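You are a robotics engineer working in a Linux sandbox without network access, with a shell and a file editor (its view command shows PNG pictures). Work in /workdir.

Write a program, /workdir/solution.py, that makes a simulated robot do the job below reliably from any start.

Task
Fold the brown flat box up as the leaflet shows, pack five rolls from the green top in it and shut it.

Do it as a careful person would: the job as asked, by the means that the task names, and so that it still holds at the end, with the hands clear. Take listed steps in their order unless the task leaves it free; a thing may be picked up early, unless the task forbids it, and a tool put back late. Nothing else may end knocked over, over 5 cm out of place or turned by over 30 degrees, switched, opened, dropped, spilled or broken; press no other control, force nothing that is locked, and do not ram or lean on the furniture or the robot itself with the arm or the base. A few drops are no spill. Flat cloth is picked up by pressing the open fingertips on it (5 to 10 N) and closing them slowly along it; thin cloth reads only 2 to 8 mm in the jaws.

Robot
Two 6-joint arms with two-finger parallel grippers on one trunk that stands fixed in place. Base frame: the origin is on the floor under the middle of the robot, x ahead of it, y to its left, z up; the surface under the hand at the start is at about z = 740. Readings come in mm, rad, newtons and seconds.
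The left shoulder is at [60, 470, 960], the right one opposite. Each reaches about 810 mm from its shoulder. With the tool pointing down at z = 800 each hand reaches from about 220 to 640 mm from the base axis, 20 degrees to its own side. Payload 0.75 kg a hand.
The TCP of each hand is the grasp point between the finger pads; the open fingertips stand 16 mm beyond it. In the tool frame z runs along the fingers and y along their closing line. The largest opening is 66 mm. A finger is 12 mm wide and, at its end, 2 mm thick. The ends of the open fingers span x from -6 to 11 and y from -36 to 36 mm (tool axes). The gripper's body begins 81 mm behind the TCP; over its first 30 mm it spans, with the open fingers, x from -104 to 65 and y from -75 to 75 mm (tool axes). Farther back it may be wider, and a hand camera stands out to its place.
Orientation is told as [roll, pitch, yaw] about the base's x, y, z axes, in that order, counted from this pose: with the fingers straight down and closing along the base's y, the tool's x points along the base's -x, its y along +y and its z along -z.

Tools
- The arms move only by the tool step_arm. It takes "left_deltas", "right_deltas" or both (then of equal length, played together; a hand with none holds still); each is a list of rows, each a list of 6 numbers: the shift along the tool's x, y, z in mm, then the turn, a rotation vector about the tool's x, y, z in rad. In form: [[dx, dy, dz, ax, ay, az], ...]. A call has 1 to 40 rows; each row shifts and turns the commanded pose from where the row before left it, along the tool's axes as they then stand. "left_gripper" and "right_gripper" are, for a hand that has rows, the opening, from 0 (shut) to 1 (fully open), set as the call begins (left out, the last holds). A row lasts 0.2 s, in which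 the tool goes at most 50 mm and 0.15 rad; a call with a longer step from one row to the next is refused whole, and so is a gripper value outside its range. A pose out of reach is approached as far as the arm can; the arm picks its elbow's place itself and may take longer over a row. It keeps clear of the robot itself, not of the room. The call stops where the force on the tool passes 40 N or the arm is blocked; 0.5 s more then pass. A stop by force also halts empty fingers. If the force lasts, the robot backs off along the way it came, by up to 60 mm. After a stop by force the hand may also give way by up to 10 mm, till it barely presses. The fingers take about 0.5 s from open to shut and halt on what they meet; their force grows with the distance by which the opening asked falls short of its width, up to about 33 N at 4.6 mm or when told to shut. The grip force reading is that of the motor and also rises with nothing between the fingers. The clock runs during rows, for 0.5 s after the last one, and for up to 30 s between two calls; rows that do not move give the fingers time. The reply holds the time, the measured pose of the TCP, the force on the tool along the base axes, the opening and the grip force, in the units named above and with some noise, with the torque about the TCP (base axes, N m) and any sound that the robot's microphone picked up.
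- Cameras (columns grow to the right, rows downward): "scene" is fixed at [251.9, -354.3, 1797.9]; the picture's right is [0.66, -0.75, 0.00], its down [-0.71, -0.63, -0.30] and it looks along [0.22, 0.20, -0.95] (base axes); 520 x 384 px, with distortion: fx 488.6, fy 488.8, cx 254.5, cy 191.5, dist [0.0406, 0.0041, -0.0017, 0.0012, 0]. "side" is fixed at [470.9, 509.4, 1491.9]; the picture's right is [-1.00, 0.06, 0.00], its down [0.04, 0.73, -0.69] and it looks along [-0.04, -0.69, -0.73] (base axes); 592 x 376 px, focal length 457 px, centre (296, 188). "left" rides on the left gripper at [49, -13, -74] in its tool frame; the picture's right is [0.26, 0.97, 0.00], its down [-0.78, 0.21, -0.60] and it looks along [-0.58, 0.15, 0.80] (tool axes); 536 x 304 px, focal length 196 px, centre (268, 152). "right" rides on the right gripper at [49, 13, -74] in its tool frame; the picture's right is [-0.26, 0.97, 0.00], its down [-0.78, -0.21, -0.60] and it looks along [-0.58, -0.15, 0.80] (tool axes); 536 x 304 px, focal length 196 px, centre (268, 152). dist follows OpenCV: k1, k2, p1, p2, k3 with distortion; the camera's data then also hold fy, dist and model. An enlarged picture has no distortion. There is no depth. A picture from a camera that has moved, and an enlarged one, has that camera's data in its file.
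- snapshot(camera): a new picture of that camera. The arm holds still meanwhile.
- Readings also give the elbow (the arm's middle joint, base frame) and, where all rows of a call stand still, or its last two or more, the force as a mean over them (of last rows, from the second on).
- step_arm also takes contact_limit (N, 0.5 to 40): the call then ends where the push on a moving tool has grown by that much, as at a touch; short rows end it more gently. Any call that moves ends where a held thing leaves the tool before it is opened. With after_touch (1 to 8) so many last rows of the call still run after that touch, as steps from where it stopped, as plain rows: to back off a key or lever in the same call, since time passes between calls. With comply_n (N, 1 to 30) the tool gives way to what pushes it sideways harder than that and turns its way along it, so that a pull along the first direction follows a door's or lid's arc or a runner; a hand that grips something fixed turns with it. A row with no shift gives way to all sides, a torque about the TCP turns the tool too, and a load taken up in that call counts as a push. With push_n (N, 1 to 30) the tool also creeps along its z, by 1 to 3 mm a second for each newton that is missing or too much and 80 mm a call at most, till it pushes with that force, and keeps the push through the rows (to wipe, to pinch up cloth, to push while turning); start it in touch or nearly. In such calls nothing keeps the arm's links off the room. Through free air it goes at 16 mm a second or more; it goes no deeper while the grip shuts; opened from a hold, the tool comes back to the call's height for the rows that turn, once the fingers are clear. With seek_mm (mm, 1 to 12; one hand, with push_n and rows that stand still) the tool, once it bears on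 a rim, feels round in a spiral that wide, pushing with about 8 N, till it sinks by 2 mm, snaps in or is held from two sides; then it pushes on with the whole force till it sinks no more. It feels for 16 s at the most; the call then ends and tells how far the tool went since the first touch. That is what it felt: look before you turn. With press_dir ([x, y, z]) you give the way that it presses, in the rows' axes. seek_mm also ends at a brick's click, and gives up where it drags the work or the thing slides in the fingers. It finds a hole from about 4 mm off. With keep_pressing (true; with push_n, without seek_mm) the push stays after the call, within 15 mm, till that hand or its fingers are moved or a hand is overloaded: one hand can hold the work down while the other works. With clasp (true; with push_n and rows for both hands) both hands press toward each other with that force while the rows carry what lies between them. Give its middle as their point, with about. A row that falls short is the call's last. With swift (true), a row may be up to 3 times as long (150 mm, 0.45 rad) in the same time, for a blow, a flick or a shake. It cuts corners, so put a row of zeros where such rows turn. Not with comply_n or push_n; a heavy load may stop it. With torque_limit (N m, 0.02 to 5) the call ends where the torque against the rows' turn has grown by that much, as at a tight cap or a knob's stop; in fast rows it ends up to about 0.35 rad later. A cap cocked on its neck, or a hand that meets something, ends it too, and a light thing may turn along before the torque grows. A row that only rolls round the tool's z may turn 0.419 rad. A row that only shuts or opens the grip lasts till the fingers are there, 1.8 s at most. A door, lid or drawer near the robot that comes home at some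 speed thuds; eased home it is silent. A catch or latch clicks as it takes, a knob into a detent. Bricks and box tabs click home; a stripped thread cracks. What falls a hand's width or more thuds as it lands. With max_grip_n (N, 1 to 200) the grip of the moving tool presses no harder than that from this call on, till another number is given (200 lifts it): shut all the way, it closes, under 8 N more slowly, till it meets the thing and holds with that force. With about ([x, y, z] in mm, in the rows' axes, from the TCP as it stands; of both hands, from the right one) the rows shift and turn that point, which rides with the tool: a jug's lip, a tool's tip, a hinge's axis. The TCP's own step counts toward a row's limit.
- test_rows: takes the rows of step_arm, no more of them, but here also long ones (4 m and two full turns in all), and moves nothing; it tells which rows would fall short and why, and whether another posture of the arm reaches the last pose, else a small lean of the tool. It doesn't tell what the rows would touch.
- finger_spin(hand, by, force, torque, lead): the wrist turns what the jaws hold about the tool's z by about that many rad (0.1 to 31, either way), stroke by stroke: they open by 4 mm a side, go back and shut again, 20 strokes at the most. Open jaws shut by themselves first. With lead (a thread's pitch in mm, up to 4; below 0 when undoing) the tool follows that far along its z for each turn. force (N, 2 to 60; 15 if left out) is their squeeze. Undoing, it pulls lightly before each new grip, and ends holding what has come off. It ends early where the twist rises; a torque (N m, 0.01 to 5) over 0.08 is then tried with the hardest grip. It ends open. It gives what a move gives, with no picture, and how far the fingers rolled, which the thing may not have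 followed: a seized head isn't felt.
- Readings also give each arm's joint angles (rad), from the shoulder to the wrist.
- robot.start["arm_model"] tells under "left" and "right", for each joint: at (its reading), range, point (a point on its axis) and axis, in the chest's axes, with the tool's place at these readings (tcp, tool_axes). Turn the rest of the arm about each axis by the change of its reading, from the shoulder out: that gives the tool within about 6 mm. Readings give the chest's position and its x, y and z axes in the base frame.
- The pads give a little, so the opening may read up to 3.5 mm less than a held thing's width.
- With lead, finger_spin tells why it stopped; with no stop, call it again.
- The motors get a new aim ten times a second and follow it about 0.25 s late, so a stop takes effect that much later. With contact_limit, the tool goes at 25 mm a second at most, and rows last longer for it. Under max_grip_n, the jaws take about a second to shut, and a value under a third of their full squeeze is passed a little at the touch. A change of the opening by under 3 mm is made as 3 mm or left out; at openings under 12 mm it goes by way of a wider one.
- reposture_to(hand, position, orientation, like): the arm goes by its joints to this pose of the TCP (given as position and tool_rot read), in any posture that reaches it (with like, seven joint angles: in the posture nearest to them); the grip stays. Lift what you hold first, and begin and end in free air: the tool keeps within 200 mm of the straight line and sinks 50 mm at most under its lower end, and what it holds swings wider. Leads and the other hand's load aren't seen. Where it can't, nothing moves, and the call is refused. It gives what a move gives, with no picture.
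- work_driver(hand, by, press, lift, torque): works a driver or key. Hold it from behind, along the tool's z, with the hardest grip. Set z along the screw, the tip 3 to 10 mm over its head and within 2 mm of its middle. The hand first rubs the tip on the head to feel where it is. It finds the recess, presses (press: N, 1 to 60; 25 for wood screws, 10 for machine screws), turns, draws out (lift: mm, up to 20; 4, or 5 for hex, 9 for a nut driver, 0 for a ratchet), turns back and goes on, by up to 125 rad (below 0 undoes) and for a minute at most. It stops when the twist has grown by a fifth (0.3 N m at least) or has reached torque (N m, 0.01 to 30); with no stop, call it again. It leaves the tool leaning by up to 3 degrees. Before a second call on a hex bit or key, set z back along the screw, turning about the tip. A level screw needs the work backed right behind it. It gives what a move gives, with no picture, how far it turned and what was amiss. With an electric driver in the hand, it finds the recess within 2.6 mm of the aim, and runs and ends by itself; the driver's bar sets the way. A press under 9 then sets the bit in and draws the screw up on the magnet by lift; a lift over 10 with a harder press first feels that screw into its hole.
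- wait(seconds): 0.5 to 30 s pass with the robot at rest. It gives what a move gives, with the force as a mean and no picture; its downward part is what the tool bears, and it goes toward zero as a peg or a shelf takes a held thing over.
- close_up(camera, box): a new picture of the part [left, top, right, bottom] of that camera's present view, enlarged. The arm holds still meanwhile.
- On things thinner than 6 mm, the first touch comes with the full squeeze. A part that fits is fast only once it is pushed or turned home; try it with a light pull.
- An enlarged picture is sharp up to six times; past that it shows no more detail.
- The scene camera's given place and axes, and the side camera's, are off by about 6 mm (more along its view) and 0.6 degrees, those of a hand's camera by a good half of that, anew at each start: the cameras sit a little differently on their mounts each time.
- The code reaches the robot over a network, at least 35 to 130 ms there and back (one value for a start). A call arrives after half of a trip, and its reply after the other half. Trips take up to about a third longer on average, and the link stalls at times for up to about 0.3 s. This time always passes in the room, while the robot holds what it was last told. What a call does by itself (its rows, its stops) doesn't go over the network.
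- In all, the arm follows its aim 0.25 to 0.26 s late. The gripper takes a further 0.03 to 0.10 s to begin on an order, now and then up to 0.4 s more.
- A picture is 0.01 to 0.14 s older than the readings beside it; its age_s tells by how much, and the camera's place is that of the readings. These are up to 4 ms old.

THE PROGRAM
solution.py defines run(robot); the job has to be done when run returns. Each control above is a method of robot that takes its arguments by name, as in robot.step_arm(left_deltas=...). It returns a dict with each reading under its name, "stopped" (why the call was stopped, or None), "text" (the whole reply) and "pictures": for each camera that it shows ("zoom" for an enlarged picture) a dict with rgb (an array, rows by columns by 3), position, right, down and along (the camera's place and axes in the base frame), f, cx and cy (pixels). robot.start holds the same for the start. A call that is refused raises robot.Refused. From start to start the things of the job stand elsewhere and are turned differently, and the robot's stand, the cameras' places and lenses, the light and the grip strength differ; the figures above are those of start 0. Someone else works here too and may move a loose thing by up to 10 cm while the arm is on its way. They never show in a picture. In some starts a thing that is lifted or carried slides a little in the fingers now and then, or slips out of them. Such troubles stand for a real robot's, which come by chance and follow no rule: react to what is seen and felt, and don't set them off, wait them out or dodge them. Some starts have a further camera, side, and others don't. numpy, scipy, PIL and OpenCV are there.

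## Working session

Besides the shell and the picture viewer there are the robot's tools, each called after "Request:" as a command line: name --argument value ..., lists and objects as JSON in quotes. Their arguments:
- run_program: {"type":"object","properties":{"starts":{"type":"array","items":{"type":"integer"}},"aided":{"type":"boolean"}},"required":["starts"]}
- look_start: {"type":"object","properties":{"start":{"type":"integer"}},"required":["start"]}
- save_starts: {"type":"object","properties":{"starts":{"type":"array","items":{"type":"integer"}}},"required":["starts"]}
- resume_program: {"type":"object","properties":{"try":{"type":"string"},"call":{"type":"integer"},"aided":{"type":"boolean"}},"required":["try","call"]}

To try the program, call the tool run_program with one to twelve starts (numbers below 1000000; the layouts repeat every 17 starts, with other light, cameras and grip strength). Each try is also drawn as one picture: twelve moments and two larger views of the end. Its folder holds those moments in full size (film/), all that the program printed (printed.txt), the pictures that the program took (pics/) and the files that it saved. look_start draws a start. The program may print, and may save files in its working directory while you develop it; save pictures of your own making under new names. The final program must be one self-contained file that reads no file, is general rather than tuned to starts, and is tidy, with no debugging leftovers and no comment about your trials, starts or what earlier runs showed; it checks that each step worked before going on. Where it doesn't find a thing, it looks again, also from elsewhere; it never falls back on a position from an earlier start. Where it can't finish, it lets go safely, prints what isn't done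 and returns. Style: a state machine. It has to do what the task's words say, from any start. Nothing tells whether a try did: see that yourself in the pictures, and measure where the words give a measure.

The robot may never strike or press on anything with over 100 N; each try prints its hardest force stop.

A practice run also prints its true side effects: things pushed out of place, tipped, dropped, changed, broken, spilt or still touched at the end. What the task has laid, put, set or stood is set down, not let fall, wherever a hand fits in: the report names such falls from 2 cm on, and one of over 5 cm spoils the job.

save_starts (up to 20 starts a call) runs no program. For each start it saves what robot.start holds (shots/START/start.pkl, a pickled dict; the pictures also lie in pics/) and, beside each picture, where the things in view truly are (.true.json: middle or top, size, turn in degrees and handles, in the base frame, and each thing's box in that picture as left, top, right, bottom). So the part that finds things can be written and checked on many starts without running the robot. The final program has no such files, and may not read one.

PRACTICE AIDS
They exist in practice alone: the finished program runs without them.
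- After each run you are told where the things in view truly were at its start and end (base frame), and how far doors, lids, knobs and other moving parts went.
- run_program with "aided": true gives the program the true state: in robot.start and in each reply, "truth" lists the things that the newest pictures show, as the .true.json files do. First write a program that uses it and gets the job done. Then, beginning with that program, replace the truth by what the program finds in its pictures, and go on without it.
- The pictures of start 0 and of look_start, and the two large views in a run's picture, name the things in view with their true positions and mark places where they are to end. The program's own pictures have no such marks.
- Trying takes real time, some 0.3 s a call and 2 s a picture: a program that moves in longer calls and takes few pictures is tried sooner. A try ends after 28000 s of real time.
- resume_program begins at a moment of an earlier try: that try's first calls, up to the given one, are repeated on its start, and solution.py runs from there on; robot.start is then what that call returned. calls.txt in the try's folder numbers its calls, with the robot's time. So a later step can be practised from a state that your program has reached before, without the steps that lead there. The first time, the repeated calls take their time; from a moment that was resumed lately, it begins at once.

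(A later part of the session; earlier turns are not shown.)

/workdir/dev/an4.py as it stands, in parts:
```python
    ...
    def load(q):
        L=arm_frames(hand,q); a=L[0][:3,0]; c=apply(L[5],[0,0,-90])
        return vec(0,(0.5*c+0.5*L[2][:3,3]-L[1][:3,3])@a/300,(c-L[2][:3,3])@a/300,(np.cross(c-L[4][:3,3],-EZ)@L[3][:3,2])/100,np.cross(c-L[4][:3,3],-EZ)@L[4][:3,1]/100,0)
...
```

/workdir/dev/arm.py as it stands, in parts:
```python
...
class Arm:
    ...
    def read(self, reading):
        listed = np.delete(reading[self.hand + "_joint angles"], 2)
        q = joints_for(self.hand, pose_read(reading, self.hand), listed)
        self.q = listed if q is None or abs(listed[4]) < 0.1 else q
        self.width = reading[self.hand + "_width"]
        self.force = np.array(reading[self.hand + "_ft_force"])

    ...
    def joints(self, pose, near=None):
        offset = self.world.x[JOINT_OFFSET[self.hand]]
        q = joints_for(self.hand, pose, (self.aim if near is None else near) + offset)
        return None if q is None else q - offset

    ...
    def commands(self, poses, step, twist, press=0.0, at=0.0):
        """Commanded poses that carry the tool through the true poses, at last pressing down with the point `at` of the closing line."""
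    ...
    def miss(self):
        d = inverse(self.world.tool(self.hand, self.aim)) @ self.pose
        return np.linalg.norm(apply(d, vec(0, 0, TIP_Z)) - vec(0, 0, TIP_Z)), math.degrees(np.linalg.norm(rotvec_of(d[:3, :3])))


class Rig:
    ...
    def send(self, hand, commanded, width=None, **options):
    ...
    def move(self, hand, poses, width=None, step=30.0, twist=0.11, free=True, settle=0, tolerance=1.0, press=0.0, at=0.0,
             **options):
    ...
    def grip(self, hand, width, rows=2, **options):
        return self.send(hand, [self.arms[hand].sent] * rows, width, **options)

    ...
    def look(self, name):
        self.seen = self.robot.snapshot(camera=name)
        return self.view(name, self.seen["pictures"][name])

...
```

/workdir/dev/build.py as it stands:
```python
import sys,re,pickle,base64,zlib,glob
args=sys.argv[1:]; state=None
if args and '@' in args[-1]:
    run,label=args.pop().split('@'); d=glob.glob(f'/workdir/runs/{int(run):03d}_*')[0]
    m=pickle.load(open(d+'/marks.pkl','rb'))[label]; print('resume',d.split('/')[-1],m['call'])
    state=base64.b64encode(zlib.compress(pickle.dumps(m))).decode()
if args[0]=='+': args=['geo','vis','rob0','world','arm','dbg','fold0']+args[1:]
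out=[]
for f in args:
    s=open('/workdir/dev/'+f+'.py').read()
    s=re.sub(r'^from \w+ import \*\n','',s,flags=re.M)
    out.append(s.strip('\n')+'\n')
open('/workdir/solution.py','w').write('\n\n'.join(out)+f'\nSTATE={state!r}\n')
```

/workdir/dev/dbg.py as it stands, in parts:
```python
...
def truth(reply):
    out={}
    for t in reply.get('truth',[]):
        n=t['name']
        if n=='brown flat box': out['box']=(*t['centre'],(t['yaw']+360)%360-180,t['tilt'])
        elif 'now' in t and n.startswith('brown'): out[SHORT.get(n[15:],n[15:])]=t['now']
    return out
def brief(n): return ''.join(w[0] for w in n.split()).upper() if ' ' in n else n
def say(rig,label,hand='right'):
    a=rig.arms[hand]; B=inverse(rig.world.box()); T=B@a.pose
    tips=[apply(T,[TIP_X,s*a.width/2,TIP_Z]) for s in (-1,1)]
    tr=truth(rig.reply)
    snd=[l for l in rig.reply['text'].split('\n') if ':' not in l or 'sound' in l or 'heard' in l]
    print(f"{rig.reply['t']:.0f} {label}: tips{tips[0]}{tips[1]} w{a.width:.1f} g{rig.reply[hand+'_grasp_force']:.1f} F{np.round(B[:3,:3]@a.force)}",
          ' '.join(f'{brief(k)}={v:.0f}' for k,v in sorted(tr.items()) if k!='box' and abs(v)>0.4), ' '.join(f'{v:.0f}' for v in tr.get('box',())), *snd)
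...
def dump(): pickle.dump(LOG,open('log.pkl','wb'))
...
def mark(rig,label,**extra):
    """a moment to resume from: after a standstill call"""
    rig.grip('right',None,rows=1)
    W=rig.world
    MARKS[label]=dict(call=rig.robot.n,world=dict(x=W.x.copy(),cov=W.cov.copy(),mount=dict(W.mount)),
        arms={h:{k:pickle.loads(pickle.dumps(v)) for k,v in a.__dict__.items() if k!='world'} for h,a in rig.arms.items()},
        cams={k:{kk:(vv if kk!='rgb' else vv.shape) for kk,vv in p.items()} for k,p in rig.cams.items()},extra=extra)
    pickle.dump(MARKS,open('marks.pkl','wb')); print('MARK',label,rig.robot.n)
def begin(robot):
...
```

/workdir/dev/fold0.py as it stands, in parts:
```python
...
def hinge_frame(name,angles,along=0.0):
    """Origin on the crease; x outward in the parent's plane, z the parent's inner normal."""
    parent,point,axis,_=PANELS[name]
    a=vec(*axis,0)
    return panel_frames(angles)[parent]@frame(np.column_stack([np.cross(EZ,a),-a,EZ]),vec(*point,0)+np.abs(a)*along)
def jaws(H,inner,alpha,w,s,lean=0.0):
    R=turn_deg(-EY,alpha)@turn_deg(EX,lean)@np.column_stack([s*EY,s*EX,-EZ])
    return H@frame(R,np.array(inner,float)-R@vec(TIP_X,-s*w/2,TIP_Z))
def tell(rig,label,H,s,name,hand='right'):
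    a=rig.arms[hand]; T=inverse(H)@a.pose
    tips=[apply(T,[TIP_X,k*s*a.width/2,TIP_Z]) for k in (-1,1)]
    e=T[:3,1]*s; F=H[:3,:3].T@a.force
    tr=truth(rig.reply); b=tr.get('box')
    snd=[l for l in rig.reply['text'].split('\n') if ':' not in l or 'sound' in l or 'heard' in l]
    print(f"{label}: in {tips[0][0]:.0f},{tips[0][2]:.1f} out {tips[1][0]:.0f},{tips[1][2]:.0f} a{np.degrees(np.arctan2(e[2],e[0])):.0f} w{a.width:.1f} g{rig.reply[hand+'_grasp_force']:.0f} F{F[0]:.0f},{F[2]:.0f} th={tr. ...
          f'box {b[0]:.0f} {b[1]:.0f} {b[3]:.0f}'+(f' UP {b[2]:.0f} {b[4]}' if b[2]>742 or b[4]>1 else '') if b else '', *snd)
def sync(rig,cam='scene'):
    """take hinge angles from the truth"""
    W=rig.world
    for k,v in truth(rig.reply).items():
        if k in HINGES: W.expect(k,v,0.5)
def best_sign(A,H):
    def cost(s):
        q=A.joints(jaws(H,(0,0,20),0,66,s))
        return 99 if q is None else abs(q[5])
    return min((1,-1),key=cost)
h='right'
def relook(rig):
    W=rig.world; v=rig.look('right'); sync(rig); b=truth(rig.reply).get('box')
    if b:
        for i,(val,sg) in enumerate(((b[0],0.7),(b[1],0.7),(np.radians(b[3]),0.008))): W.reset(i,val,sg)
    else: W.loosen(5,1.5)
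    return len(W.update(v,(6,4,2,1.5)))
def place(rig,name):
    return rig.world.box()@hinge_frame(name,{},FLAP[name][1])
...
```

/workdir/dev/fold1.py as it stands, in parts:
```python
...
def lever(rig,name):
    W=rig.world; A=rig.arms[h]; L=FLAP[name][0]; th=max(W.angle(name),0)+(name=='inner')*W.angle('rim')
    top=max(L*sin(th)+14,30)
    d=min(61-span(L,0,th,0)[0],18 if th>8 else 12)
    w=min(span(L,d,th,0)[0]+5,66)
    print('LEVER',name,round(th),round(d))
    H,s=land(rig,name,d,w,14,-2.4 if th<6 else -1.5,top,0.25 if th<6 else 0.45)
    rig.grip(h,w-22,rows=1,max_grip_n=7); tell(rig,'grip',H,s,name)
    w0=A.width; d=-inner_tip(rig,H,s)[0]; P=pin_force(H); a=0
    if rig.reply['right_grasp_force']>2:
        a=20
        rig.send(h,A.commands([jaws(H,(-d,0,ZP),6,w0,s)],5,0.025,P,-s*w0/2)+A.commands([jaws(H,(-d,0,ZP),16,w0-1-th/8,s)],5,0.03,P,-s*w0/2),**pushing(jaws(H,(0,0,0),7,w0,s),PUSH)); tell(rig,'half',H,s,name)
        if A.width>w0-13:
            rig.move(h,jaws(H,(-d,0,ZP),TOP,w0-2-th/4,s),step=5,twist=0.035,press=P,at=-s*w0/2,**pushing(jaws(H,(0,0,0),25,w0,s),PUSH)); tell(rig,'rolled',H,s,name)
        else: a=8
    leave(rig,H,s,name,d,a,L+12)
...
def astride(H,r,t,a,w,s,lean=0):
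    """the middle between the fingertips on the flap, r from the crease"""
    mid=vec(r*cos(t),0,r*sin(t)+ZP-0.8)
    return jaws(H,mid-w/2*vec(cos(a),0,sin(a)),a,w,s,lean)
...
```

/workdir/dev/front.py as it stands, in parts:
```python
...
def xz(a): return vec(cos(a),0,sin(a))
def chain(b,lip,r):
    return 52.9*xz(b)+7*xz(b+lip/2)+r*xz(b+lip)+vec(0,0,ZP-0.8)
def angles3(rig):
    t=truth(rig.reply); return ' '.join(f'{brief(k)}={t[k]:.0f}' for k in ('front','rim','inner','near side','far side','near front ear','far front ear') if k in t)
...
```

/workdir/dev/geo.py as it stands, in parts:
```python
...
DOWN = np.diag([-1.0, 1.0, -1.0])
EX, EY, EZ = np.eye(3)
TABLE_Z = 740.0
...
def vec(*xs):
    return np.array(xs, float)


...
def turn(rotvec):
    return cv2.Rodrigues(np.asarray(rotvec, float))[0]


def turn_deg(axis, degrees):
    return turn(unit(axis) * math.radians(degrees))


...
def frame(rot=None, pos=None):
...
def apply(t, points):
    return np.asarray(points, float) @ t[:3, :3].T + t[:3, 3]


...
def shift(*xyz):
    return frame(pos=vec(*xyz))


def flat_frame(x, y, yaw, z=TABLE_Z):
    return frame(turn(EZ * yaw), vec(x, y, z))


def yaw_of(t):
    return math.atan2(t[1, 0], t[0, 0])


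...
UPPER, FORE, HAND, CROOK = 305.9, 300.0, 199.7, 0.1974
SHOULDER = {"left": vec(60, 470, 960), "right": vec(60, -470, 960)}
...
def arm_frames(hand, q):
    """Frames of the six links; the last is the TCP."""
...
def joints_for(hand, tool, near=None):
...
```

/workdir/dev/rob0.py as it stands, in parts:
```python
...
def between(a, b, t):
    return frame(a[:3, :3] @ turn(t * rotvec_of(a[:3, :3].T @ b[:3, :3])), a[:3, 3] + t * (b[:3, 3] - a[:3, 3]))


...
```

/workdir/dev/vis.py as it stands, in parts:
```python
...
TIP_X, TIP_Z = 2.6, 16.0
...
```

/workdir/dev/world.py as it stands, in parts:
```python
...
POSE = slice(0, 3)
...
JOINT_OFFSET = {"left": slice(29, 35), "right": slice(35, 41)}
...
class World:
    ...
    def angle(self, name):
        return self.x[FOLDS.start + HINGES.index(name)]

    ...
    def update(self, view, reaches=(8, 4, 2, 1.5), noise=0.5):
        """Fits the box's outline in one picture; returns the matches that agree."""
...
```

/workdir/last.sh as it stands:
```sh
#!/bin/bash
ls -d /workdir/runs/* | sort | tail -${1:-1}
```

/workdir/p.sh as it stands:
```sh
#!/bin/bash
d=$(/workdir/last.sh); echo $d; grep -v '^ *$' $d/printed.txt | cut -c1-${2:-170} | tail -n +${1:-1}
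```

```bash
cd /workdir; ./last.sh; ./p.sh 1 170 | grep -v '^down\|^  \|^back:\|^grip'
```

```text
/workdir/runs/026_start2
/workdir/runs/026_start2
dragged [ 413.1 -338.4] 6.988748914054746 goal [ 420. -335.] 0.0
dragged [ 416.  -337.3] 6.846309549861145 goal [ 420. -335.] 0.0
dragged [ 415.4 -337.3] 6.902111957619578 goal [ 420. -335.] 0.0
dragged [ 416.2 -336.4] 6.811217485908742 goal [ 420. -335.] 0.0
LEVER inner 1 10
half: in -5,0.5 out 50,16 a16 w57.0 g8 F8,15 th=9.8 box 416 -334 7
rolled: in -10,0.9 out 37,30 a32 w56.2 g5 F9,19 th=14.6 box 419 -339 9
up: in -8,65.2 out 58,70 a4 w66.1 g0 F-3,-8 th=-0.4 box 420 -342 9
front=-0 rim=5 inner=-0 NS=73 FS=74 NFE=70 FFE=66
LEVER inner 5 11
half: in -6,0.9 out 49,16 a16 w57.4 g6 F7,11 th=8.7 box 419 -341 9
rolled: in -9,0.9 out 37,30 a32 w54.3 g7 F8,20 th=14.1 box 423 -346 11
up: in -7,65.9 out 59,70 a4 w66.1 g0 F-2,-7 th=0.3 box 420 -347 10
front=-0 rim=9 inner=0 NS=73 FS=74 NFE=70 FFE=66
LEVER inner 9 11
half: in -9,0.4 out 47,16 a16 w58.1 g7 F8,14 th=8.3 box 419 -347 10
rolled: in -14,0.7 out 33,30 a32 w55.1 g6 F7,19 th=13.8 box 423 -353 13
up: in -11,65.0 out 55,70 a4 w66.1 g0 F-1,-8 th=-0.1 box 422 -356 11
front=-0 rim=11 inner=-0 NS=73 FS=74 NFE=70 FFE=66
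LEVER inner 11 12
half: in -12,0.4 out 46,16 a15 w60.0 g5 F5,16 th=7.9 box 422 -356 11
rolled: in -16,0.7 out 33,31 a32 w58.1 g5 F7,18 th=13.6 box 424 -359 13
up: in -10,67.3 out 56,72 a4 w66.1 g0 F-2,-6 th=0.1 box 425 -364 12
front=-0 rim=14 inner=0 NS=73 FS=74 NFE=70 FFE=66
LEVER inner 14 13
half: in -11,0.3 out 45,16 a16 w58.5 g6 F7,15 th=7.0 box 425 -363 12
rolled: in -17,0.7 out 31,30 a32 w56.6 g5 F6,18 th=12.8 box 428 -368 14
up: in -13,68.4 out 53,73 a4 w65.7 g0 F-2,-7 th=0.2 box 430 -378 13
front=-0 rim=16 inner=0 NS=73 FS=74 NFE=70 FFE=66
LEVER inner 16 13
half: in -10,0.3 out 45,16 a16 w57.0 g5 F6,17 th=6.9 box 429 -377 13
rolled: in -17,0.7 out 30,30 a32 w55.1 g5 F7,18 th=12.4 box 432 -383 15
up: in -12,68.1 out 53,73 a4 w65.7 g0 F-1,-7 th=0.2 box 433 -388 14
front=-0 rim=18 inner=0 NS=73 FS=74 NFE=70 FFE=66
MARK lip 402
SCOOP FRONT 0 18 14 44
astride front=-0 rim=18 inner=0 NS=73 FS=74 NFE=70 FFE=66: in 68,8.4 out 112,-1 a-12 w44.1 g0 F7,-5 th=0.2 box 433 -388 14
t18 w30 front=-0 rim=17 inner=1 NS=73 FS=74 NFE=70 FFE=66: in 77,7.3 out 105,1 a-12 w28.9 g6 F-7,6 th=1.2 box 433 -387 14
t38 w15 front=0 rim=31 inner=8 NS=73 FS=74 NFE=70 FFE=66: in 83,23.0 out 96,20 a-12 w13.3 g7 F8,-4 th=8.5 box 433 -387 14
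t58 w8 front=2 rim=43 inner=13 NS=73 FS=74 NFE=70 FFE=66: in 78,36.1 out 85,35 a-12 w6.5 g8 F7,-3 th=13.2 box 433 -385 14
t78 w3 front=2 rim=58 inner=17 NS=73 FS=74 NFE=70 FFE=66: in 67,42.0 out 68,42 a-12 w1.9 g33 F8,-1 th=16.6 box 433 -385 14
lip front=-0 rim=118 inner=14 NS=73 FS=74 NFE=75 FFE=75: in 26,30.5 out 28,32 a40 w1.9 g33 F1,13 th=13.6 box 432 -385 15
front30 front=6 rim=116 inner=13 NS=73 FS=74 NFE=78 FFE=78: in 9,38.5 out 11,40 a46 w1.9 g34 F3,5 th=13.0 box 429 -400 17 UP 744 1
front60 front=6 rim=112 inner=12 NS=73 FS=74 NFE=75 FFE=75: in -14,55.3 out -12,57 a46 w1.9 g33 F2,-7 th=12.4 box 433 -421 17 UP 751 5
front75 front=6 rim=112 inner=12 NS=73 FS=74 NFE=74 FFE=74: in -27,59.9 out -25,61 a46 w1.9 g33 F2,-7 th=12.2 box 436 -433 17 UP 754 6
front88 front=6 rim=111 inner=12 NS=73 FS=74 NFE=74 FFE=74: in -40,62.1 out -39,63 a46 w1.9 g32 F5,2 th=12.1 box 439 -446 17 UP 755 6
back front=5 rim=86 inner=9 NS=73 FS=74 NFE=72 FFE=67: in 25,77.6 out 27,78 a18 w1.9 g33 F-0,-6 th=8.6 box 434 -399 14 UP 756 8
up front=0 rim=63 inner=5 NS=73 FS=74 NFE=72 FFE=67: in -1,110.2 out 27,119 a18 w29.6 g0 F1,-8 th=5.2 box 435 -404 14
MARK front 419
ROLL OVER 0 68
at front=0 rim=63 inner=5 NS=73 FS=74 NFE=72 FFE=67: in 97,45.1 out 157,73 a25 w65.7 g0 F2,5 th=5.2 box 435 -404 14
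b0 l68 front=0 rim=63 inner=5 NS=73 FS=74 NFE=72 FFE=67: in 94,41.1 out 153,69 a25 w65.7 g0 F1,4 th=5.2 box 435 -404 14
b55 l85 front=0 rim=63 inner=5 NS=73 FS=74 NFE=72 FFE=67: in 3,68.9 out 64,93 a21 w65.7 g0 F-0,-6 th=5.2 box 441 -432 14
b68 l105 front=0 rim=63 inner=5 NS=73 FS=74 NFE=72 FFE=67: in -17,54.5 out 48,66 a10 w65.7 g0 F-2,2 th=5.2 box 441 -432 14
b80 l125 front=-1 rim=37 inner=2 NS=73 FS=74 NFE=72 FFE=67: in -27,35.0 out 39,36 a1 w65.7 g0 F-1,6 th=1.8 box 447 -460 14
b84 l130 w38 front=-1 rim=48 inner=2 NS=73 FS=74 NFE=72 FFE=67: in -31,27.3 out 7,28 a0 w38.0 g0 F2,5 th=2.3 box 448 -461 14
b88 l145 w31 front=-1 rim=48 inner=2 NS=73 FS=74 NFE=72 FFE=67: in -29,18.4 out 2,18 a-0 w30.8 g0 F-0,4 th=2.3 box 448 -461 14
b90 l160 w22 front=-1 rim=48 inner=2 NS=73 FS=74 NFE=72 FFE=67: in -22,13.7 out 0,14 a-0 w22.0 g0 F-0,4 th=2.3 box 448 -461 14
b90 l172 w15 front=-1 rim=48 inner=2 NS=73 FS=74 NFE=72 FFE=67: in -15,13.3 out 0,13 a-0 w14.8 g0 F-3,4 th=2.3 box 448 -461 14
b90 l180 w10 front=-1 rim=48 inner=2 NS=73 FS=74 NFE=72 FFE=67: in -5,14.8 out -5,15 a-0 w0.0 g26 F-1,4 th=2.3 box 448 -461 14
open front=-1 rim=48 inner=2 NS=73 FS=74 NFE=71 FFE=67: in -25,14.8 out 15,15 a-0 w39.9 g0 F-2,4 th=2.3 box 445 -449 14
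up front=-1 rim=49 inner=2 NS=73 FS=74 NFE=71 FFE=67: in -26,84.3 out 14,84 a-0 w39.9 g0 F0,-7 th=2.3 box 445 -449 14
```

```bash
cd /workdir/dev; cat > e14.py <<'EOF'
from front import *
def run(robot):
  try:
    rig=begin(robot); W=rig.world; A=rig.arms[h]
    th=68; H=place(rig,'front'); s=best_sign(A,H)
    def pose(H,w,z): return shift(0,0,z)@jaws(H,chain(0,th,28)-w/2*xz(th-90),th-90,w,s)
    rig.move(h,[pose(H,30,80),pose(H,30,0)@shift(0,0,-40)],30); relook(rig); H=place(rig,'front')
    rig.move(h,pose(H,30,0),settle=1); rig.grip(h,0)
    for z in (0,10,20,35,50,80,120,170):
        rig.move(h,pose(H,2,z),free=False,step=8)
        r=rig.robot.snapshot(camera='side'); t=truth(r); r=rig.robot.snapshot(camera='scene'); t.update(truth(r))
        print(z,' '.join(f'{brief(k)}={t[k]:.1f}' for k in ('inner','rim','front','back','lid','tuck') if k in t),t.get('box'))
    for t in r['truth']:
        if 'now' in t: print(t['name'][15:],t['centre'],t['pivot'],t['now'],t['shut_open'])
  finally:
    dump(); print(' '*2600)
EOF
python3 build.py + fold1 ear front e14 26@front
```

```text
resume 026_start2 419
```

Request:
resume_program --try "026_start2" --call 419 --aided true

```text
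start 2: the program ran to its end; ended at 609 s after 29 calls; force stops 0; side effects: band box inner is still touched; picture: runs/027_start2/film.png
truly, at the start (base frame, mm): brown flat box middle [435.0, -249.0, 741.0], turned 179.0 degrees; roll middle [347.0, 76.0, 750.0], turned -33.0 degrees; brown flat box inside top [435.0, -250.0, 743.0], turned 179.0 degrees; roll middle [310.0, -24.0, 750.0], turned -65.0 degrees; roll middle [440.0, -20.0, 750.0], turned 10.0 degrees; roll middle [447.0, 82.0, 750.0], turned 29.0 degrees; roll middle [556.0, 22.0, 750.0], turned 82.0 degrees; brown flat box right side middle [302.0, -246.0, 741.0], turned to 0.0 degrees (shut 90.0, open 0.0); brown flat box front wall middle [437.0, -140.0, 741.0], turned to -0.0 degrees (shut 90.0, open 0.0); brown flat box back wall middle [433.0, -357.0, 741.0], turned to -0.0 degrees (shut 90.0, open 0.0); brown flat box right front ear middle [304.0, -139.0, 741.0], turned to -0.0 degrees (shut 90.0, open 0.0); brown flat box wall top middle [438.0, -111.0, 741.0], turned to -0.0 degrees (shut 90.0, open 0.0); brown flat box right back ear middle [300.0, -354.0, 741.0], turned to 0.0 degrees (shut 90.0, open 0.0); brown flat box inner wall middle [438.0, -81.0, 741.0], turned to -0.0 degrees (shut 90.0, open 0.0); brown flat box left side middle [568.0, -251.0, 741.0], turned to 0.0 degrees (shut 90.0, open 0.0); brown flat box left front ear middle [570.0, -144.0, 741.0], turned to -0.0 degrees (shut 90.0, open 0.0)
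truly, at the end (base frame, mm): brown flat box middle [431.0, -390.0, 858.0], turned -166.0 degrees; roll middle [347.0, 76.0, 750.0], turned -33.0 degrees; brown flat box inside top [432.0, -392.0, 859.0], turned -166.0 degrees; roll middle [310.0, -24.0, 750.0], turned -65.0 degrees; roll middle [440.0, -20.0, 750.0], turned 10.0 degrees; roll middle [447.0, 82.0, 750.0], turned 29.0 degrees; roll middle [556.0, 22.0, 750.0], turned 82.0 degrees; brown flat box inner wall middle [399.0, -257.0, 941.0], turned to 2.5 degrees (shut 90.0, open 0.0); brown flat box wall top middle [402.0, -268.0, 914.0], turned to 43.1 degrees (shut 90.0, open 0.0); brown flat box front wall middle [408.0, -293.0, 900.0], turned to 0.0 degrees (shut 90.0, open 0.0); brown flat box left front ear middle [501.0, -301.0, 923.0], turned to 66.9 degrees (shut 90.0, open 0.0); brown flat box right front ear middle [330.0, -345.0, 923.0], turned to 71.7 degrees (shut 90.0, open 0.0); brown flat box left side middle [544.0, -373.0, 882.0], turned to 73.8 degrees (shut 90.0, open 0.0); brown flat box right side middle [323.0, -426.0, 882.0], turned to 73.0 degrees (shut 90.0, open 0.0); brown flat box left back ear middle [539.0, -462.0, 854.0], turned to 67.7 degrees (shut 90.0, open 0.0); brown flat box right back ear middle [368.0, -504.0, 854.0], turned to 65.7 degrees (shut 90.0, open 0.0)
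truly, parts that move: brown flat box right side turns from 90 (shut) to 0 (open) degrees: 0 at the start, 0 to 73.1 on the way, 73 at the end; brown flat box front wall turns from 90 (shut) to 0 (open) degrees: -0 at the start, -0.2 to 5.6 on the way, 0 at the end; brown flat box back wall turns from 90 (shut) to 0 (open) degrees: -0 at the start, -0.1 to -0 on the way, 0 at the end; brown flat box right front ear turns from 90 (shut) to 0 (open) degrees: -0 at the start, -0 to 78.1 on the way, 71.7 at the end; brown flat box wall top turns from 90 (shut) to 0 (open) degrees: -0 at the start, -0 to 117.7 on the way, 43.1 at the end; brown flat box right back ear turns from 90 (shut) to 0 (open) degrees: 0 at the start, 0 to 66.7 on the way, 65.7 at the end; brown flat box inner wall turns from 90 (shut) to 0 (open) degrees: -0 at the start, -0.4 to 16.6 on the way, 2.5 at the end; brown flat box left side turns from 90 (shut) to 0 (open) degrees: 0 at the start, 0 to 73.8 on the way, 73.8 at the end
```

```bash
cd /workdir; ./last.sh; ./p.sh 1 170
```

```text
/workdir/runs/027_start2
/workdir/runs/027_start2
0 inner=5.9 rim=60.7 front=-0.1 (435.0, -403.0, 742.0, 14.0, 0)
10 inner=5.0 rim=60.7 front=0.0 (432.0, -401.0, 746.0, 13.0, 2)
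20 inner=4.8 rim=59.3 front=0.0 (434.0, -400.0, 752.0, 13.0, 4)
35 inner=4.6 rim=57.6 front=0.0 (434.0, -401.0, 763.0, 13.0, 6)
50 inner=4.3 rim=55.9 front=0.0 (434.0, -400.0, 773.0, 13.0, 8)
80 inner=3.8 rim=52.6 front=0.0 (434.0, -398.0, 794.0, 13.0, 11)
120 inner=3.2 rim=48.6 front=0.0 (434.0, -395.0, 822.0, 13.0, 16)
170 inner=2.5 rim=43.1 front=0.0 (431.0, -390.0, 858.0, 14.0, 23)
inner wall [399.0, -257.0, 941.0] [402.0, -267.0, 917.0] 2.5 [90.0, 0.0]
wall top [402.0, -268.0, 914.0] [402.0, -269.0, 910.0] 43.1 [90.0, 0.0]
front wall [408.0, -293.0, 900.0] [414.0, -317.0, 890.0] 0.0 [90.0, 0.0]
left front ear [501.0, -301.0, 923.0] [528.0, -303.0, 913.0] 66.9 [90.0, 0.0]
right front ear [330.0, -345.0, 923.0] [306.0, -356.0, 912.0] 71.7 [90.0, 0.0]
left side [544.0, -373.0, 882.0] [535.0, -365.0, 858.0] 73.8 [90.0, 0.0]
right side [323.0, -426.0, 882.0] [328.0, -415.0, 858.0] 73.0 [90.0, 0.0]
left back ear [539.0, -462.0, 854.0] [562.0, -443.0, 852.0] 67.7 [90.0, 0.0]
right back ear [368.0, -504.0, 854.0] [339.0, -496.0, 852.0] 65.7 [90.0, 0.0]
```

```bash
cd /workdir; python3 - <<'EOF'
import json,glob,numpy as np,cv2
tiles=[]
for n in range(17):
    things={}
    for f in glob.glob(f'shots/{n}/pics/*.true.json'):
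        d=json.load(open(f)); d=d if isinstance(d,list) else d.get('things',d)
        for t in d:
            c=t.get('centre') or t.get('top')
            things[(t['name'],round(c[0]),round(c[1]))]=t
    rolls=sorted((k[2],k[1]) for k in things if k[0]=='roll')
    box=[(k[1],k[2],round((t['yaw']+360)%360-180)) for k,t in things.items() if k[0]=='brown flat box']
    other=[(k[0][:12],k[1],k[2],t.get('yaw'),t.get('size')) for k,t in things.items() if not k[0].startswith('brown') and k[0]!='roll']
    print(n,box,[(x,y) for y,x in rolls],other)
EOF
```

```text
0 [(449, -232, 22)] [(327, 9), (440, 27), (566, 120), (477, 123), (355, 140)] []
1 [(531, -317, -1)] [(490, -44), (578, -17), (351, 13), (433, 121), (556, 134)] []
2 [(435, -249, -1)] [(310, -24), (440, -20), (556, 22), (347, 76), (447, 82)] []
3 [(439, -175, 2)] [(625, 83), (476, 84), (385, 89), (418, 168), (556, 180)] []
4 [(448, -245, 27)] [(291, 26), (461, 38), (487, 123), (322, 142), (460, 256)] []
5 [(481, -305, 17)] [(592, -81), (361, -34), (437, -16), (506, 76), (390, 119)] []
6 [(450, -174, -9)] [(610, 74), (397, 75), (495, 76), (544, 189), (440, 222)] []
7 [(447, -117, -42)] [(431, 160), (559, 164), (328, 173), (321, 251), (539, 266)] []
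8 [(388, -252, 2)] [(541, 22), (452, 35), (309, 36), (358, 151), (493, 164)] []
9 [(457, -232, -15)] [(297, -58), (394, 25), (289, 32), (534, 42), (327, 132)] []
10 [(447, -235, 24)] [(316, 29), (456, 54), (530, 149), (445, 167), (349, 172)] []
11 [(411, -333, 26)] [(564, -101), (332, -74), (453, -73), (335, 18), (450, 52)] [('hinge pin', 389, 472, -90.0, [152.0, 10.0, 10.0]), ('hinge pin', 427, 472, -90.0, [152.0, 10.0, 10.0]), ('hinge pin', 465, 472, -90.0, [152.0, 10.0, 10.0]), ('pin rest', 445, 475, -90.0, [110.0, 150.0, 20.0]), ('hinge pin', 503, 472, -90.0, [152.0, 10.0, 10.0])]
12 [(404, -219, -12)] [(298, -11), (556, 2), (433, 36), (339, 84), (454, 170)] []
13 [(479, -197, -13)] [(406, 54), (321, 63), (503, 81), (374, 164), (521, 210)] []
14 [(433, -153, -2)] [(395, 122), (313, 135), (551, 142), (476, 227), (361, 245)] []
15 [(447, -162, -5)] [(272, 44), (390, 80), (491, 111), (274, 173), (490, 195)] []
16 [(516, -298, -9)] [(366, -48), (454, -17), (561, 12), (463, 67), (370, 103)] []
```

```bash
cd /workdir/dev; python3 - <<'EOF'
s=open('fold0.py').read()
s=s.replace("def tell(rig,label,H,s,name,hand='right'):\n    a=rig.arms[hand];","def tell(rig,label,H,s,name,hand=None):\n    hand=hand or h; a=rig.arms[hand];")
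s=s.replace("v=rig.look('right'); sync(rig)","v=rig.look(h); sync(rig)")
s=s.replace("h='right'\n","h='right'\ndef use(hand):\n    global h; h=hand\n")
open('fold0.py','w').write(s)
s=open('fold1.py').read()
s=s.replace("rig.reply['right_grasp_force']","rig.reply[h+'_grasp_force']")
open('fold1.py','w').write(s)
EOF
cat > two.py <<'EOF'
from front import *
def slide(rig,goal,name='near side',v=0):
    use('right'); W=rig.world; A=rig.arms[h]; th=W.angle(name)
    H0=hinge_frame(name,{},v); s=best_sign(A,W.box()@H0); t=max(th,84)
    def pose(B,w,z=0): return shift(0,0,z)@astride(B@H0,36,t,t-90,w,s)
    up=A.pose.copy(); up[2,3]=max(up[2,3],870)
    rig.move(h,[up,pose(W.box(),40,70),pose(W.box(),40,45)],40,max_grip_n=200); relook(rig); B=W.box()
    rig.move(h,pose(B,40),step=15,settle=1); rig.move(h,pose(B,2),0,free=False)
    rig.move(h,[pose(between(B,goal,k),2,1.5) for k in np.linspace(0,1,6)]+[pose(goal,2)],free=False,step=20,twist=0.06)
    rig.grip(h,40,rows=1); rig.move(h,pose(goal,40,70))
    W.x[POSE]=*goal[:2,3],yaw_of(goal); relook(rig); print('slid',W.x[:2],np.degrees(W.x[2]))
def hand_at(p,toward,tilt,spin=0):
    """fingers tilted toward an azimuth; spin 0: the camera looks that way"""
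    return frame(turn_deg(EZ,toward)@turn_deg(-EY,tilt)@turn_deg(EZ,spin)@DOWN,p)
def calibrate_left(rig):
    use('left'); W=rig.world; A=rig.arms[h]; c=apply(W.box(),vec(0,150,0))
    rig.move(h,frame(DOWN,(300,200,950)),66)
    for d,z,az,tilt,spin in (((-20,90),130,-80,20,0),((-90,70),110,-60,15,-45),((20,70),100,-70,35,50),((-50,40),90,-75,40,-70)):
        rig.move(h,hand_at(c+vec(*d,z),az,tilt,spin)); print(relook(rig),np.degrees(W.x[JOINT_OFFSET['left']]),A.miss())
def grasp_pose(A,p,spin=0):
    az=math.degrees(math.atan2(*(p-SHOULDER[A.hand])[1::-1]))
    for tilt in range(0,50,5):
        T=hand_at(p,az,tilt,spin)
        if np.linalg.norm(apply(shift(0,0,80)@T,vec(0,0,-HAND))-SHOULDER[A.hand])<590: return T
def move_roll(rig,hand,p,q):
    use(hand); A=rig.arms[h]; T=grasp_pose(A,vec(*p[:2],TABLE_Z+19)); G=frame(turn(EZ*(math.atan2(*(vec(*q,0)-SHOULDER[h])[1::-1])-math.atan2(*(T[:3,3]-SHOULDER[h])[1::-1])))@T[:3,:3],(*q,TABLE_Z+20))
    T=T@shift(-TIP_X,0,-6*(T[2,2]>-0.95))
    rig.move(h,[shift(0,0,70)@T,shift(0,0,30)@T],66,settle=1,max_grip_n=200); rig.move(h,T,step=15,settle=1); rig.grip(h,0); print('roll w',A.width)
    rig.move(h,[shift(0,0,60)@T,shift(0,0,60)@G,G],settle=1); rig.grip(h,66,rows=1); rig.move(h,shift(0,0,70)@G)
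def pin(rig,hand,u,v,toward,tilt=30,P=24):
    use(hand); A=rig.arms[h]; B=rig.world.box()
    def T(z):
        t=hand_at((0,0,0),toward,tilt,180); return B@frame(t[:3,:3],vec(u,v,z)-t[:3,:3]@vec(-2.1,0,TIP_Z))
    up=A.pose.copy(); up[2,3]=max(up[2,3],870)
    rig.move(h,[up,T(110)],50,max_grip_n=200); rig.move(h,T(10),step=25,settle=1)
    rig.send(h,A.commands([T(2)],4,0.1)+A.commands([T(1)],0.3,0.1,P)); say(rig,'pinned',h)
    return T
def unpin(rig,hand,T):
    use(hand); A=rig.arms[h]
    rig.send(h,A.commands([T(5)],2,0.1)+A.commands([T(110)],30,0.1))
def two_tips(H,a,b,s):
    """outer fingertip at a, inner at b"""
    d=a-b; w=np.linalg.norm(d)
    return jaws(H,b,math.degrees(math.atan2(d[2],d[0])),w,s),w
def front_job(rig):
    W=rig.world; T=pin(rig,'right',0,-35,90)
    use('left'); A=rig.arms[h]; lip=W.angle('rim')+W.angle('inner'); H=place(rig,'front'); s=best_sign(A,H)
    def outer(p,a,w=66): return jaws(H,p-w*xz(a),a,w,s)
    rig.move(h,[outer(vec(100,0,90),-35),outer(vec(95,0,40),-35)],66); relook(rig); H=place(rig,'front')
    rig.move(h,[outer(vec(80,0,12),-35),outer(vec(62,0,3),-35)],step=12,settle=2); tell(rig,'near '+angles3(rig),H,s,'front')
    rig.move(h,outer(vec(56,0,0),-35),step=4,free=False,press=3,at=s*33); tell(rig,'down '+angles3(rig),H,s,'front')
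    for b in (0,10,25,45,70,92):
        p=np.interp(b,(0,25,92),(48,46,36))*xz(b)+1.35*xz(b-90)+vec(0,0,1.5)
        rig.move(h,outer(p,np.interp(b,(0,45),(-35,-45))),step=4,free=False); tell(rig,f'b{b} '+angles3(rig),H,s,'front')
    mark(rig,'raised',T=None)
    roll_left(rig,H,s,lip)
    unpin(rig,'right',T); say(rig,'end')
def roll_left(rig,H,s,lip):
    A=rig.arms[h]
    for d,za in ((90+lip,32),(180,26),(200,22),(220,18),(240,15),(255,14),(265,14),(270,14)):
        b=chain(90,d-90,40)+1.35*xz(d-90)
        p,w=two_tips(H,vec(0.5,0,za),b,s)
        rig.move(h,p,w if d<270 else 0,step=4,twist=0.06,free=False,press=3,max_grip_n=200); tell(rig,f'd{d:.0f} w{w:.0f} '+angles3(rig),H,s,'front')
    rig.grip(h,40,rows=1); tell(rig,'open '+angles3(rig),H,s,'front'); rig.move(h,shift(0,0,70)@A.pose); tell(rig,'up '+angles3(rig),H,s,'front'); sync(rig)
EOF
cat > e15.py <<'EOF'
from two import *
def run(robot):
  try:
    rig=begin(robot); W=rig.world
    slide(rig,flat_frame(400,-260,0))
    rig.move('right',frame(DOWN,(350,-420,950)))
    calibrate_left(rig)
    for p,q in (((347,76),(300,260)),((447,82),(400,260)),((310,-24),(310,170)),((440,-20),(420,170))):
        move_roll(rig,'left',p,q)
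    rig.move('left',frame(DOWN,(300,250,950)))
    slide(rig,flat_frame(385,-100,0))
    mark(rig,'B')
    front_job(rig)
    mark(rig,'rolled')
  finally:
    dump(); print(' '*2600)
EOF
python3 build.py + fold1 ear front two e15 26@front
```

```text
resume 026_start2 419
```

Request:
resume_program --try "026_start2" --call 419 --aided true

```text
start 2: the program crashed; ended at 697 s after 67 calls; force stops 0; side effects: none; picture: runs/028_start2/film.png
truly, at the start (base frame, mm): brown flat box middle [435.0, -249.0, 741.0], turned 179.0 degrees; roll middle [347.0, 76.0, 750.0], turned -33.0 degrees; brown flat box inside top [435.0, -250.0, 743.0], turned 179.0 degrees; roll middle [310.0, -24.0, 750.0], turned -65.0 degrees; roll middle [440.0, -20.0, 750.0], turned 10.0 degrees; roll middle [447.0, 82.0, 750.0], turned 29.0 degrees; roll middle [556.0, 22.0, 750.0], turned 82.0 degrees; brown flat box right side middle [302.0, -246.0, 741.0], turned to 0.0 degrees (shut 90.0, open 0.0); brown flat box front wall middle [437.0, -140.0, 741.0], turned to -0.0 degrees (shut 90.0, open 0.0); brown flat box back wall middle [433.0, -357.0, 741.0], turned to -0.0 degrees (shut 90.0, open 0.0); brown flat box right front ear middle [304.0, -139.0, 741.0], turned to -0.0 degrees (shut 90.0, open 0.0); brown flat box wall top middle [438.0, -111.0, 741.0], turned to -0.0 degrees (shut 90.0, open 0.0); brown flat box right back ear middle [300.0, -354.0, 741.0], turned to 0.0 degrees (shut 90.0, open 0.0); brown flat box inner wall middle [438.0, -81.0, 741.0], turned to -0.0 degrees (shut 90.0, open 0.0); brown flat box left side middle [568.0, -251.0, 741.0], turned to 0.0 degrees (shut 90.0, open 0.0); brown flat box left front ear middle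 [570.0, -144.0, 741.0], turned to -0.0 degrees (shut 90.0, open 0.0)
truly, at the end (base frame, mm): brown flat box middle [386.0, -102.0, 742.0], turned 180.0 degrees; roll middle [300.0, 262.0, 750.0], turned -21.0 degrees; brown flat box inside top [386.0, -104.0, 743.0], turned 180.0 degrees; roll middle [399.0, 261.0, 750.0], turned 42.0 degrees; roll middle [309.0, 173.0, 750.0], turned -52.0 degrees; roll middle [416.0, 172.0, 750.0], turned 23.0 degrees; roll middle [556.0, 22.0, 750.0], turned 82.0 degrees; brown flat box right back ear middle [301.0, -192.0, 772.0], turned to 65.7 degrees (shut 90.0, open 0.0); brown flat box right side middle [275.0, -101.0, 768.0], turned to 80.4 degrees (shut 90.0, open 0.0); brown flat box back wall middle [385.0, -210.0, 742.0], turned to -0.1 degrees (shut 90.0, open 0.0); brown flat box right front ear middle [303.0, -14.0, 772.0], turned to 71.7 degrees (shut 90.0, open 0.0); brown flat box left back ear middle [473.0, -192.0, 775.0], turned to 67.7 degrees (shut 90.0, open 0.0); brown flat box left side middle [500.0, -102.0, 767.0], turned to 73.7 degrees (shut 90.0, open 0.0); brown flat box front wall middle [386.0, 6.0, 742.0], turned to 0.3 degrees (shut 90.0, open 0.0); brown flat box left front ear middle [474.0, -13.0, 774.0], turned to 66.8 degrees (shut 90.0, open 0.0); brown flat box inner wall middle [386.0, 46.0, 772.0], turned to 5.2 degrees (shut 90.0, open 0.0)
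truly, parts that move: brown flat box right side turns from 90 (shut) to 0 (open) degrees: 0 at the start, 0 to 83.9 on the way, 80.4 at the end; brown flat box front wall turns from 90 (shut) to 0 (open) degrees: -0 at the start, -0 to 0.3 on the way, 0.3 at the end; brown flat box back wall turns from 90 (shut) to 0 (open) degrees: -0 at the start, -0.4 to 0.1 on the way, -0.1 at the end; brown flat box right front ear turns from 90 (shut) to 0 (open) degrees: -0 at the start, -0 to 71.7 on the way, 71.7 at the end; brown flat box wall top turns from 90 (shut) to 0 (open) degrees: -0 at the start, -0 to 62.6 on the way, 62.4 at the end; brown flat box right back ear turns from 90 (shut) to 0 (open) degrees: 0 at the start, 0 to 65.7 on the way, 65.7 at the end; brown flat box inner wall turns from 90 (shut) to 0 (open) degrees: -0 at the start, -0 to 5.2 on the way, 5.2 at the end; brown flat box left side turns from 90 (shut) to 0 (open) degrees: 0 at the start, 0 to 73.8 on the way, 73.7 at the end
                                                                                                                                                                                                                                                                                                                                                                                                                                                                                                                                                                                                                                                                                                                                                                                                                                                                                                                                                                                                                                                                                                                                                                                                                                                                                  
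Traceback (most recent call last):
  File "solution.py", line 1150, in run
    front_job(rig)
    ~~~~~~~~~^^^^^
  File "solution.py", line 1118, in front_job
    W=rig.world; T=pin(rig,'right',0,-35,90)
                   ~~~^^^^^^^^^^^^^^^^^^^^^^
  File "solution.py", line 1107, in pin
    rig.move(h,[up,T(110)],50,max_grip_n=200); rig.move(h,T(10),step=25,settle=1)
    ~~~~~~~~^^^^^^^^^^^^^^^^^^^^^^^^^^^^^^^^^
  File "solution.py", line 654, in move
    self.send(hand, arm.commands(poses if isinstance(poses, list) else [poses], step, twist, press, at), width, **options)
    ~~~~~~~~~^^^^^^^^^^^^^^^^^^^^^^^^^^^^^^^^^^^^^^^^^^^^^^^^^^^^^^^^^^^^^^^^^^^^^^^^^^^^^^^^^^^^^^^^^^^^^^^^^^^^^^^^^^^^^
  File "solution.py", line 737, in send_logged
    r=_send(self,hand,commanded,width,**o); a=self.arms[hand]
  File "solution.py", line 642, in send
    raise RuntimeError(short[0])
RuntimeError: right hand out of reach, approached as far as the arm can: row 22 (row 22: joint 6 at its end (1 is at the shoulder); short by 5.0 mm and 0.087 rad)
```

```bash
cd /workdir; ./last.sh; ./p.sh 1 190
```

```text
/workdir/runs/028_start2
/workdir/runs/028_start2
slid [ 400.2 -262.5] -0.42254525285775857
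289 [-1.3 -0.1 -0.1  3.1  1.3  3.5] (np.float64(3.915217912977827), 0.8163794055230167)
370 [-1.4 -0.1 -0.1  3.2  1.2  3.4] (np.float64(3.8105085099172498), 0.46762350927437357)
186 [-1.4 -0.  -0.2  3.4  1.3  3.3] (np.float64(2.6404417660083506), 0.24710390676651162)
198 [-1.4 -0.1  0.   3.2  1.1  3.4] (np.float64(5.12303851869604), 0.4722054869353452)
roll w 52.4
roll w 52.1
roll w 51.7
roll w 52.8
slid [ 385.1 -100.7] -0.5146767873562349
MARK B 485
Traceback (most recent call last):
  File "solution.py", line 1150, in run
    front_job(rig)
    ~~~~~~~~~^^^^^
  File "solution.py", line 1118, in front_job
    W=rig.world; T=pin(rig,'right',0,-35,90)
                   ~~~^^^^^^^^^^^^^^^^^^^^^^
  File "solution.py", line 1107, in pin
    rig.move(h,[up,T(110)],50,max_grip_n=200); rig.move(h,T(10),step=25,settle=1)
    ~~~~~~~~^^^^^^^^^^^^^^^^^^^^^^^^^^^^^^^^^
  File "solution.py", line 654, in move
    self.send(hand, arm.commands(poses if isinstance(poses, list) else [poses], step, twist, press, at), width, **options)
    ~~~~~~~~~^^^^^^^^^^^^^^^^^^^^^^^^^^^^^^^^^^^^^^^^^^^^^^^^^^^^^^^^^^^^^^^^^^^^^^^^^^^^^^^^^^^^^^^^^^^^^^^^^^^^^^^^^^^^^
  File "solution.py", line 737, in send_logged
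    r=_send(self,hand,commanded,width,**o); a=self.arms[hand]
  File "solution.py", line 642, in send
    raise RuntimeError(short[0])
RuntimeError: right hand out of reach, approached as far as the arm can: row 22 (row 22: joint 6 at its end (1 is at the shoulder); short by 5.0 mm and 0.087 rad)
```

```bash
cd /workdir/dev; python3 - <<'EOF'
s=open('two.py').read()
s=s.replace("def slide(",'''def travel(rig,goal,w=None,z=870,**o):
    A=rig.arms[h]; a=A.pose.copy(); a[2,3]=max(a[2,3],z); b=goal.copy(); b[2,3]=max(b[2,3],z)
    qa,qb=A.joints(a),joints_for(h,b)
    if abs(qb[3])>2: qb=joints_for(h,b,np.zeros(6))
    way=[frame(arm_frames(h,qa+k*(qb-qa))[-1][:3,:3],a[:3,3]+k*(b[:3,3]-a[:3,3])) for k in np.linspace(0,1,7)]
    rig.move(h,way+[goal],w,step=45,twist=0.13,**o)
def slide(''')
s=s.replace("""    up=A.pose.copy(); up[2,3]=max(up[2,3],870)
    rig.move(h,[up,T(110)],50,max_grip_n=200); rig.move""","""    travel(rig,T(90),50,max_grip_n=200); rig.move""")
s=s.replace("rig.move(h,[outer(vec(100,0,90),-35),outer(vec(95,0,40),-35)],66)","travel(rig,outer(vec(110,0,40),-35),66)")
open('two.py','w').write(s)
EOF
cat > e16.py <<'EOF'
from two import *
def run(robot):
  try:
    rig=begin(robot); W=rig.world
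    rig.move('right',turn4(rig))
    front_job(rig)
    mark(rig,'rolled')
  finally:
    dump(); print(' '*2600)
def turn4(rig): return rig.arms['right'].pose
EOF
python3 build.py + fold1 ear front two e16 28@B
```

```text
resume 028_start2 485
```

Request:
resume_program --try "028_start2" --call 485 --aided true

```text
start 2: the program crashed; ended at 729 s after 24 calls; force stops 0; side effects: band box is still touched; band box front is still touched; band box inner is still touched; picture: runs/029_start2/film.png
truly, at the start (base frame, mm): brown flat box middle [435.0, -249.0, 741.0], turned 179.0 degrees; roll middle [347.0, 76.0, 750.0], turned -33.0 degrees; brown flat box inside top [435.0, -250.0, 743.0], turned 179.0 degrees; roll middle [310.0, -24.0, 750.0], turned -65.0 degrees; roll middle [440.0, -20.0, 750.0], turned 10.0 degrees; roll middle [447.0, 82.0, 750.0], turned 29.0 degrees; roll middle [556.0, 22.0, 750.0], turned 82.0 degrees; brown flat box right side middle [302.0, -246.0, 741.0], turned to 0.0 degrees (shut 90.0, open 0.0); brown flat box front wall middle [437.0, -140.0, 741.0], turned to -0.0 degrees (shut 90.0, open 0.0); brown flat box back wall middle [433.0, -357.0, 741.0], turned to -0.0 degrees (shut 90.0, open 0.0); brown flat box right front ear middle [304.0, -139.0, 741.0], turned to -0.0 degrees (shut 90.0, open 0.0); brown flat box wall top middle [438.0, -111.0, 741.0], turned to -0.0 degrees (shut 90.0, open 0.0); brown flat box right back ear middle [300.0, -354.0, 741.0], turned to 0.0 degrees (shut 90.0, open 0.0); brown flat box inner wall middle [438.0, -81.0, 741.0], turned to -0.0 degrees (shut 90.0, open 0.0); brown flat box left side middle [568.0, -251.0, 741.0], turned to 0.0 degrees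 (shut 90.0, open 0.0); brown flat box left front ear middle [570.0, -144.0, 741.0], turned to -0.0 degrees (shut 90.0, open 0.0)
truly, at the end (base frame, mm): brown flat box middle [389.0, -106.0, 741.0], turned 179.0 degrees; roll middle [300.0, 262.0, 750.0], turned -21.0 degrees; brown flat box inside top [388.0, -108.0, 743.0], turned 179.0 degrees; roll middle [399.0, 261.0, 750.0], turned 42.0 degrees; roll middle [311.0, 169.0, 750.0], turned -50.0 degrees; roll middle [416.0, 172.0, 750.0], turned 23.0 degrees; roll middle [556.0, 22.0, 750.0], turned 82.0 degrees; brown flat box inner wall middle [390.0, -41.0, 787.0], turned to 118.4 degrees (shut 90.0, open 0.0); brown flat box wall top middle [391.0, -18.0, 798.0], turned to 10.0 degrees (shut 90.0, open 0.0); brown flat box front wall middle [390.0, -21.0, 768.0], turned to 82.7 degrees (shut 90.0, open 0.0); brown flat box back wall middle [386.0, -214.0, 741.0], turned to 0.2 degrees (shut 90.0, open 0.0); brown flat box left front ear middle [467.0, -30.0, 767.0], turned to 89.3 degrees (shut 90.0, open 0.0); brown flat box right front ear middle [313.0, -26.0, 768.0], turned to 89.2 degrees (shut 90.0, open 0.0); brown flat box right back ear middle [307.0, -195.0, 768.0], turned to 65.6 degrees (shut 90.0, open 0.0); brown flat box left back ear middle [465.0, -197.0, 767.0], turned to 67.6 degrees (shut 90.0, open 0.0); brown flat box right side middle [282.0, -104.0, 768.0], turned to 90.3 degrees (shut 90.0, open 0.0)
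truly, parts that move: brown flat box right side turns from 90 (shut) to 0 (open) degrees: 0 at the start, 0 to 90.3 on the way, 90.3 at the end; brown flat box front wall turns from 90 (shut) to 0 (open) degrees: -0 at the start, -0 to 90.1 on the way, 82.7 at the end; brown flat box back wall turns from 90 (shut) to 0 (open) degrees: -0 at the start, -0.6 to 0.2 on the way, 0.2 at the end; brown flat box right front ear turns from 90 (shut) to 0 (open) degrees: -0 at the start, -0 to 104.1 on the way, 89.2 at the end; brown flat box wall top turns from 90 (shut) to 0 (open) degrees: -0 at the start, -0 to 85.3 on the way, 10 at the end; brown flat box right back ear turns from 90 (shut) to 0 (open) degrees: 0 at the start, 0 to 65.7 on the way, 65.6 at the end; brown flat box inner wall turns from 90 (shut) to 0 (open) degrees: -0 at the start, -0 to 118.5 on the way, 118.4 at the end; brown flat box left side turns from 90 (shut) to 0 (open) degrees: 0 at the start, 0 to 73.8 on the way, 73.7 at the end
                                                                                                                                                                                                                                                                                                                                                                                                                                                                                                                                                                                                                                                                                                                                                                                                                                                                                                                                                                                                                                                                                                                                                                                                                                                                                                                                                                                                                                 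                                   
Traceback (most recent call last):
  File "solution.py", line 1148, in run
    front_job(rig)
    ~~~~~~~~~^^^^^
  File "solution.py", line 1133, in front_job
    roll_left(rig,H,s,lip)
    ~~~~~~~~~^^^^^^^^^^^^^
  File "solution.py", line 1140, in roll_left
    rig.move(h,p,w if d<270 else 0,step=4,twist=0.06,free=False,press=3,max_grip_n=200); tell(rig,f'd{d:.0f} w{w:.0f} '+angles3(rig),H,s,'front')
    ~~~~~~~~^^^^^^^^^^^^^^^^^^^^^^^^^^^^^^^^^^^^^^^^^^^^^^^^^^^^^^^^^^^^^^^^^^^^^^^^^^^
  File "solution.py", line 654, in move
    self.send(hand, arm.commands(poses if isinstance(poses, list) else [poses], step, twist, press, at), width, **options)
                    ~~~~~~~~~~~~^^^^^^^^^^^^^^^^^^^^^^^^^^^^^^^^^^^^^^^^^^^^^^^^^^^^^^^^^^^^^^^^^^^^^^^
  File "solution.py", line 577, in commands
    raise RuntimeError("out of reach")
RuntimeError: out of reach
```

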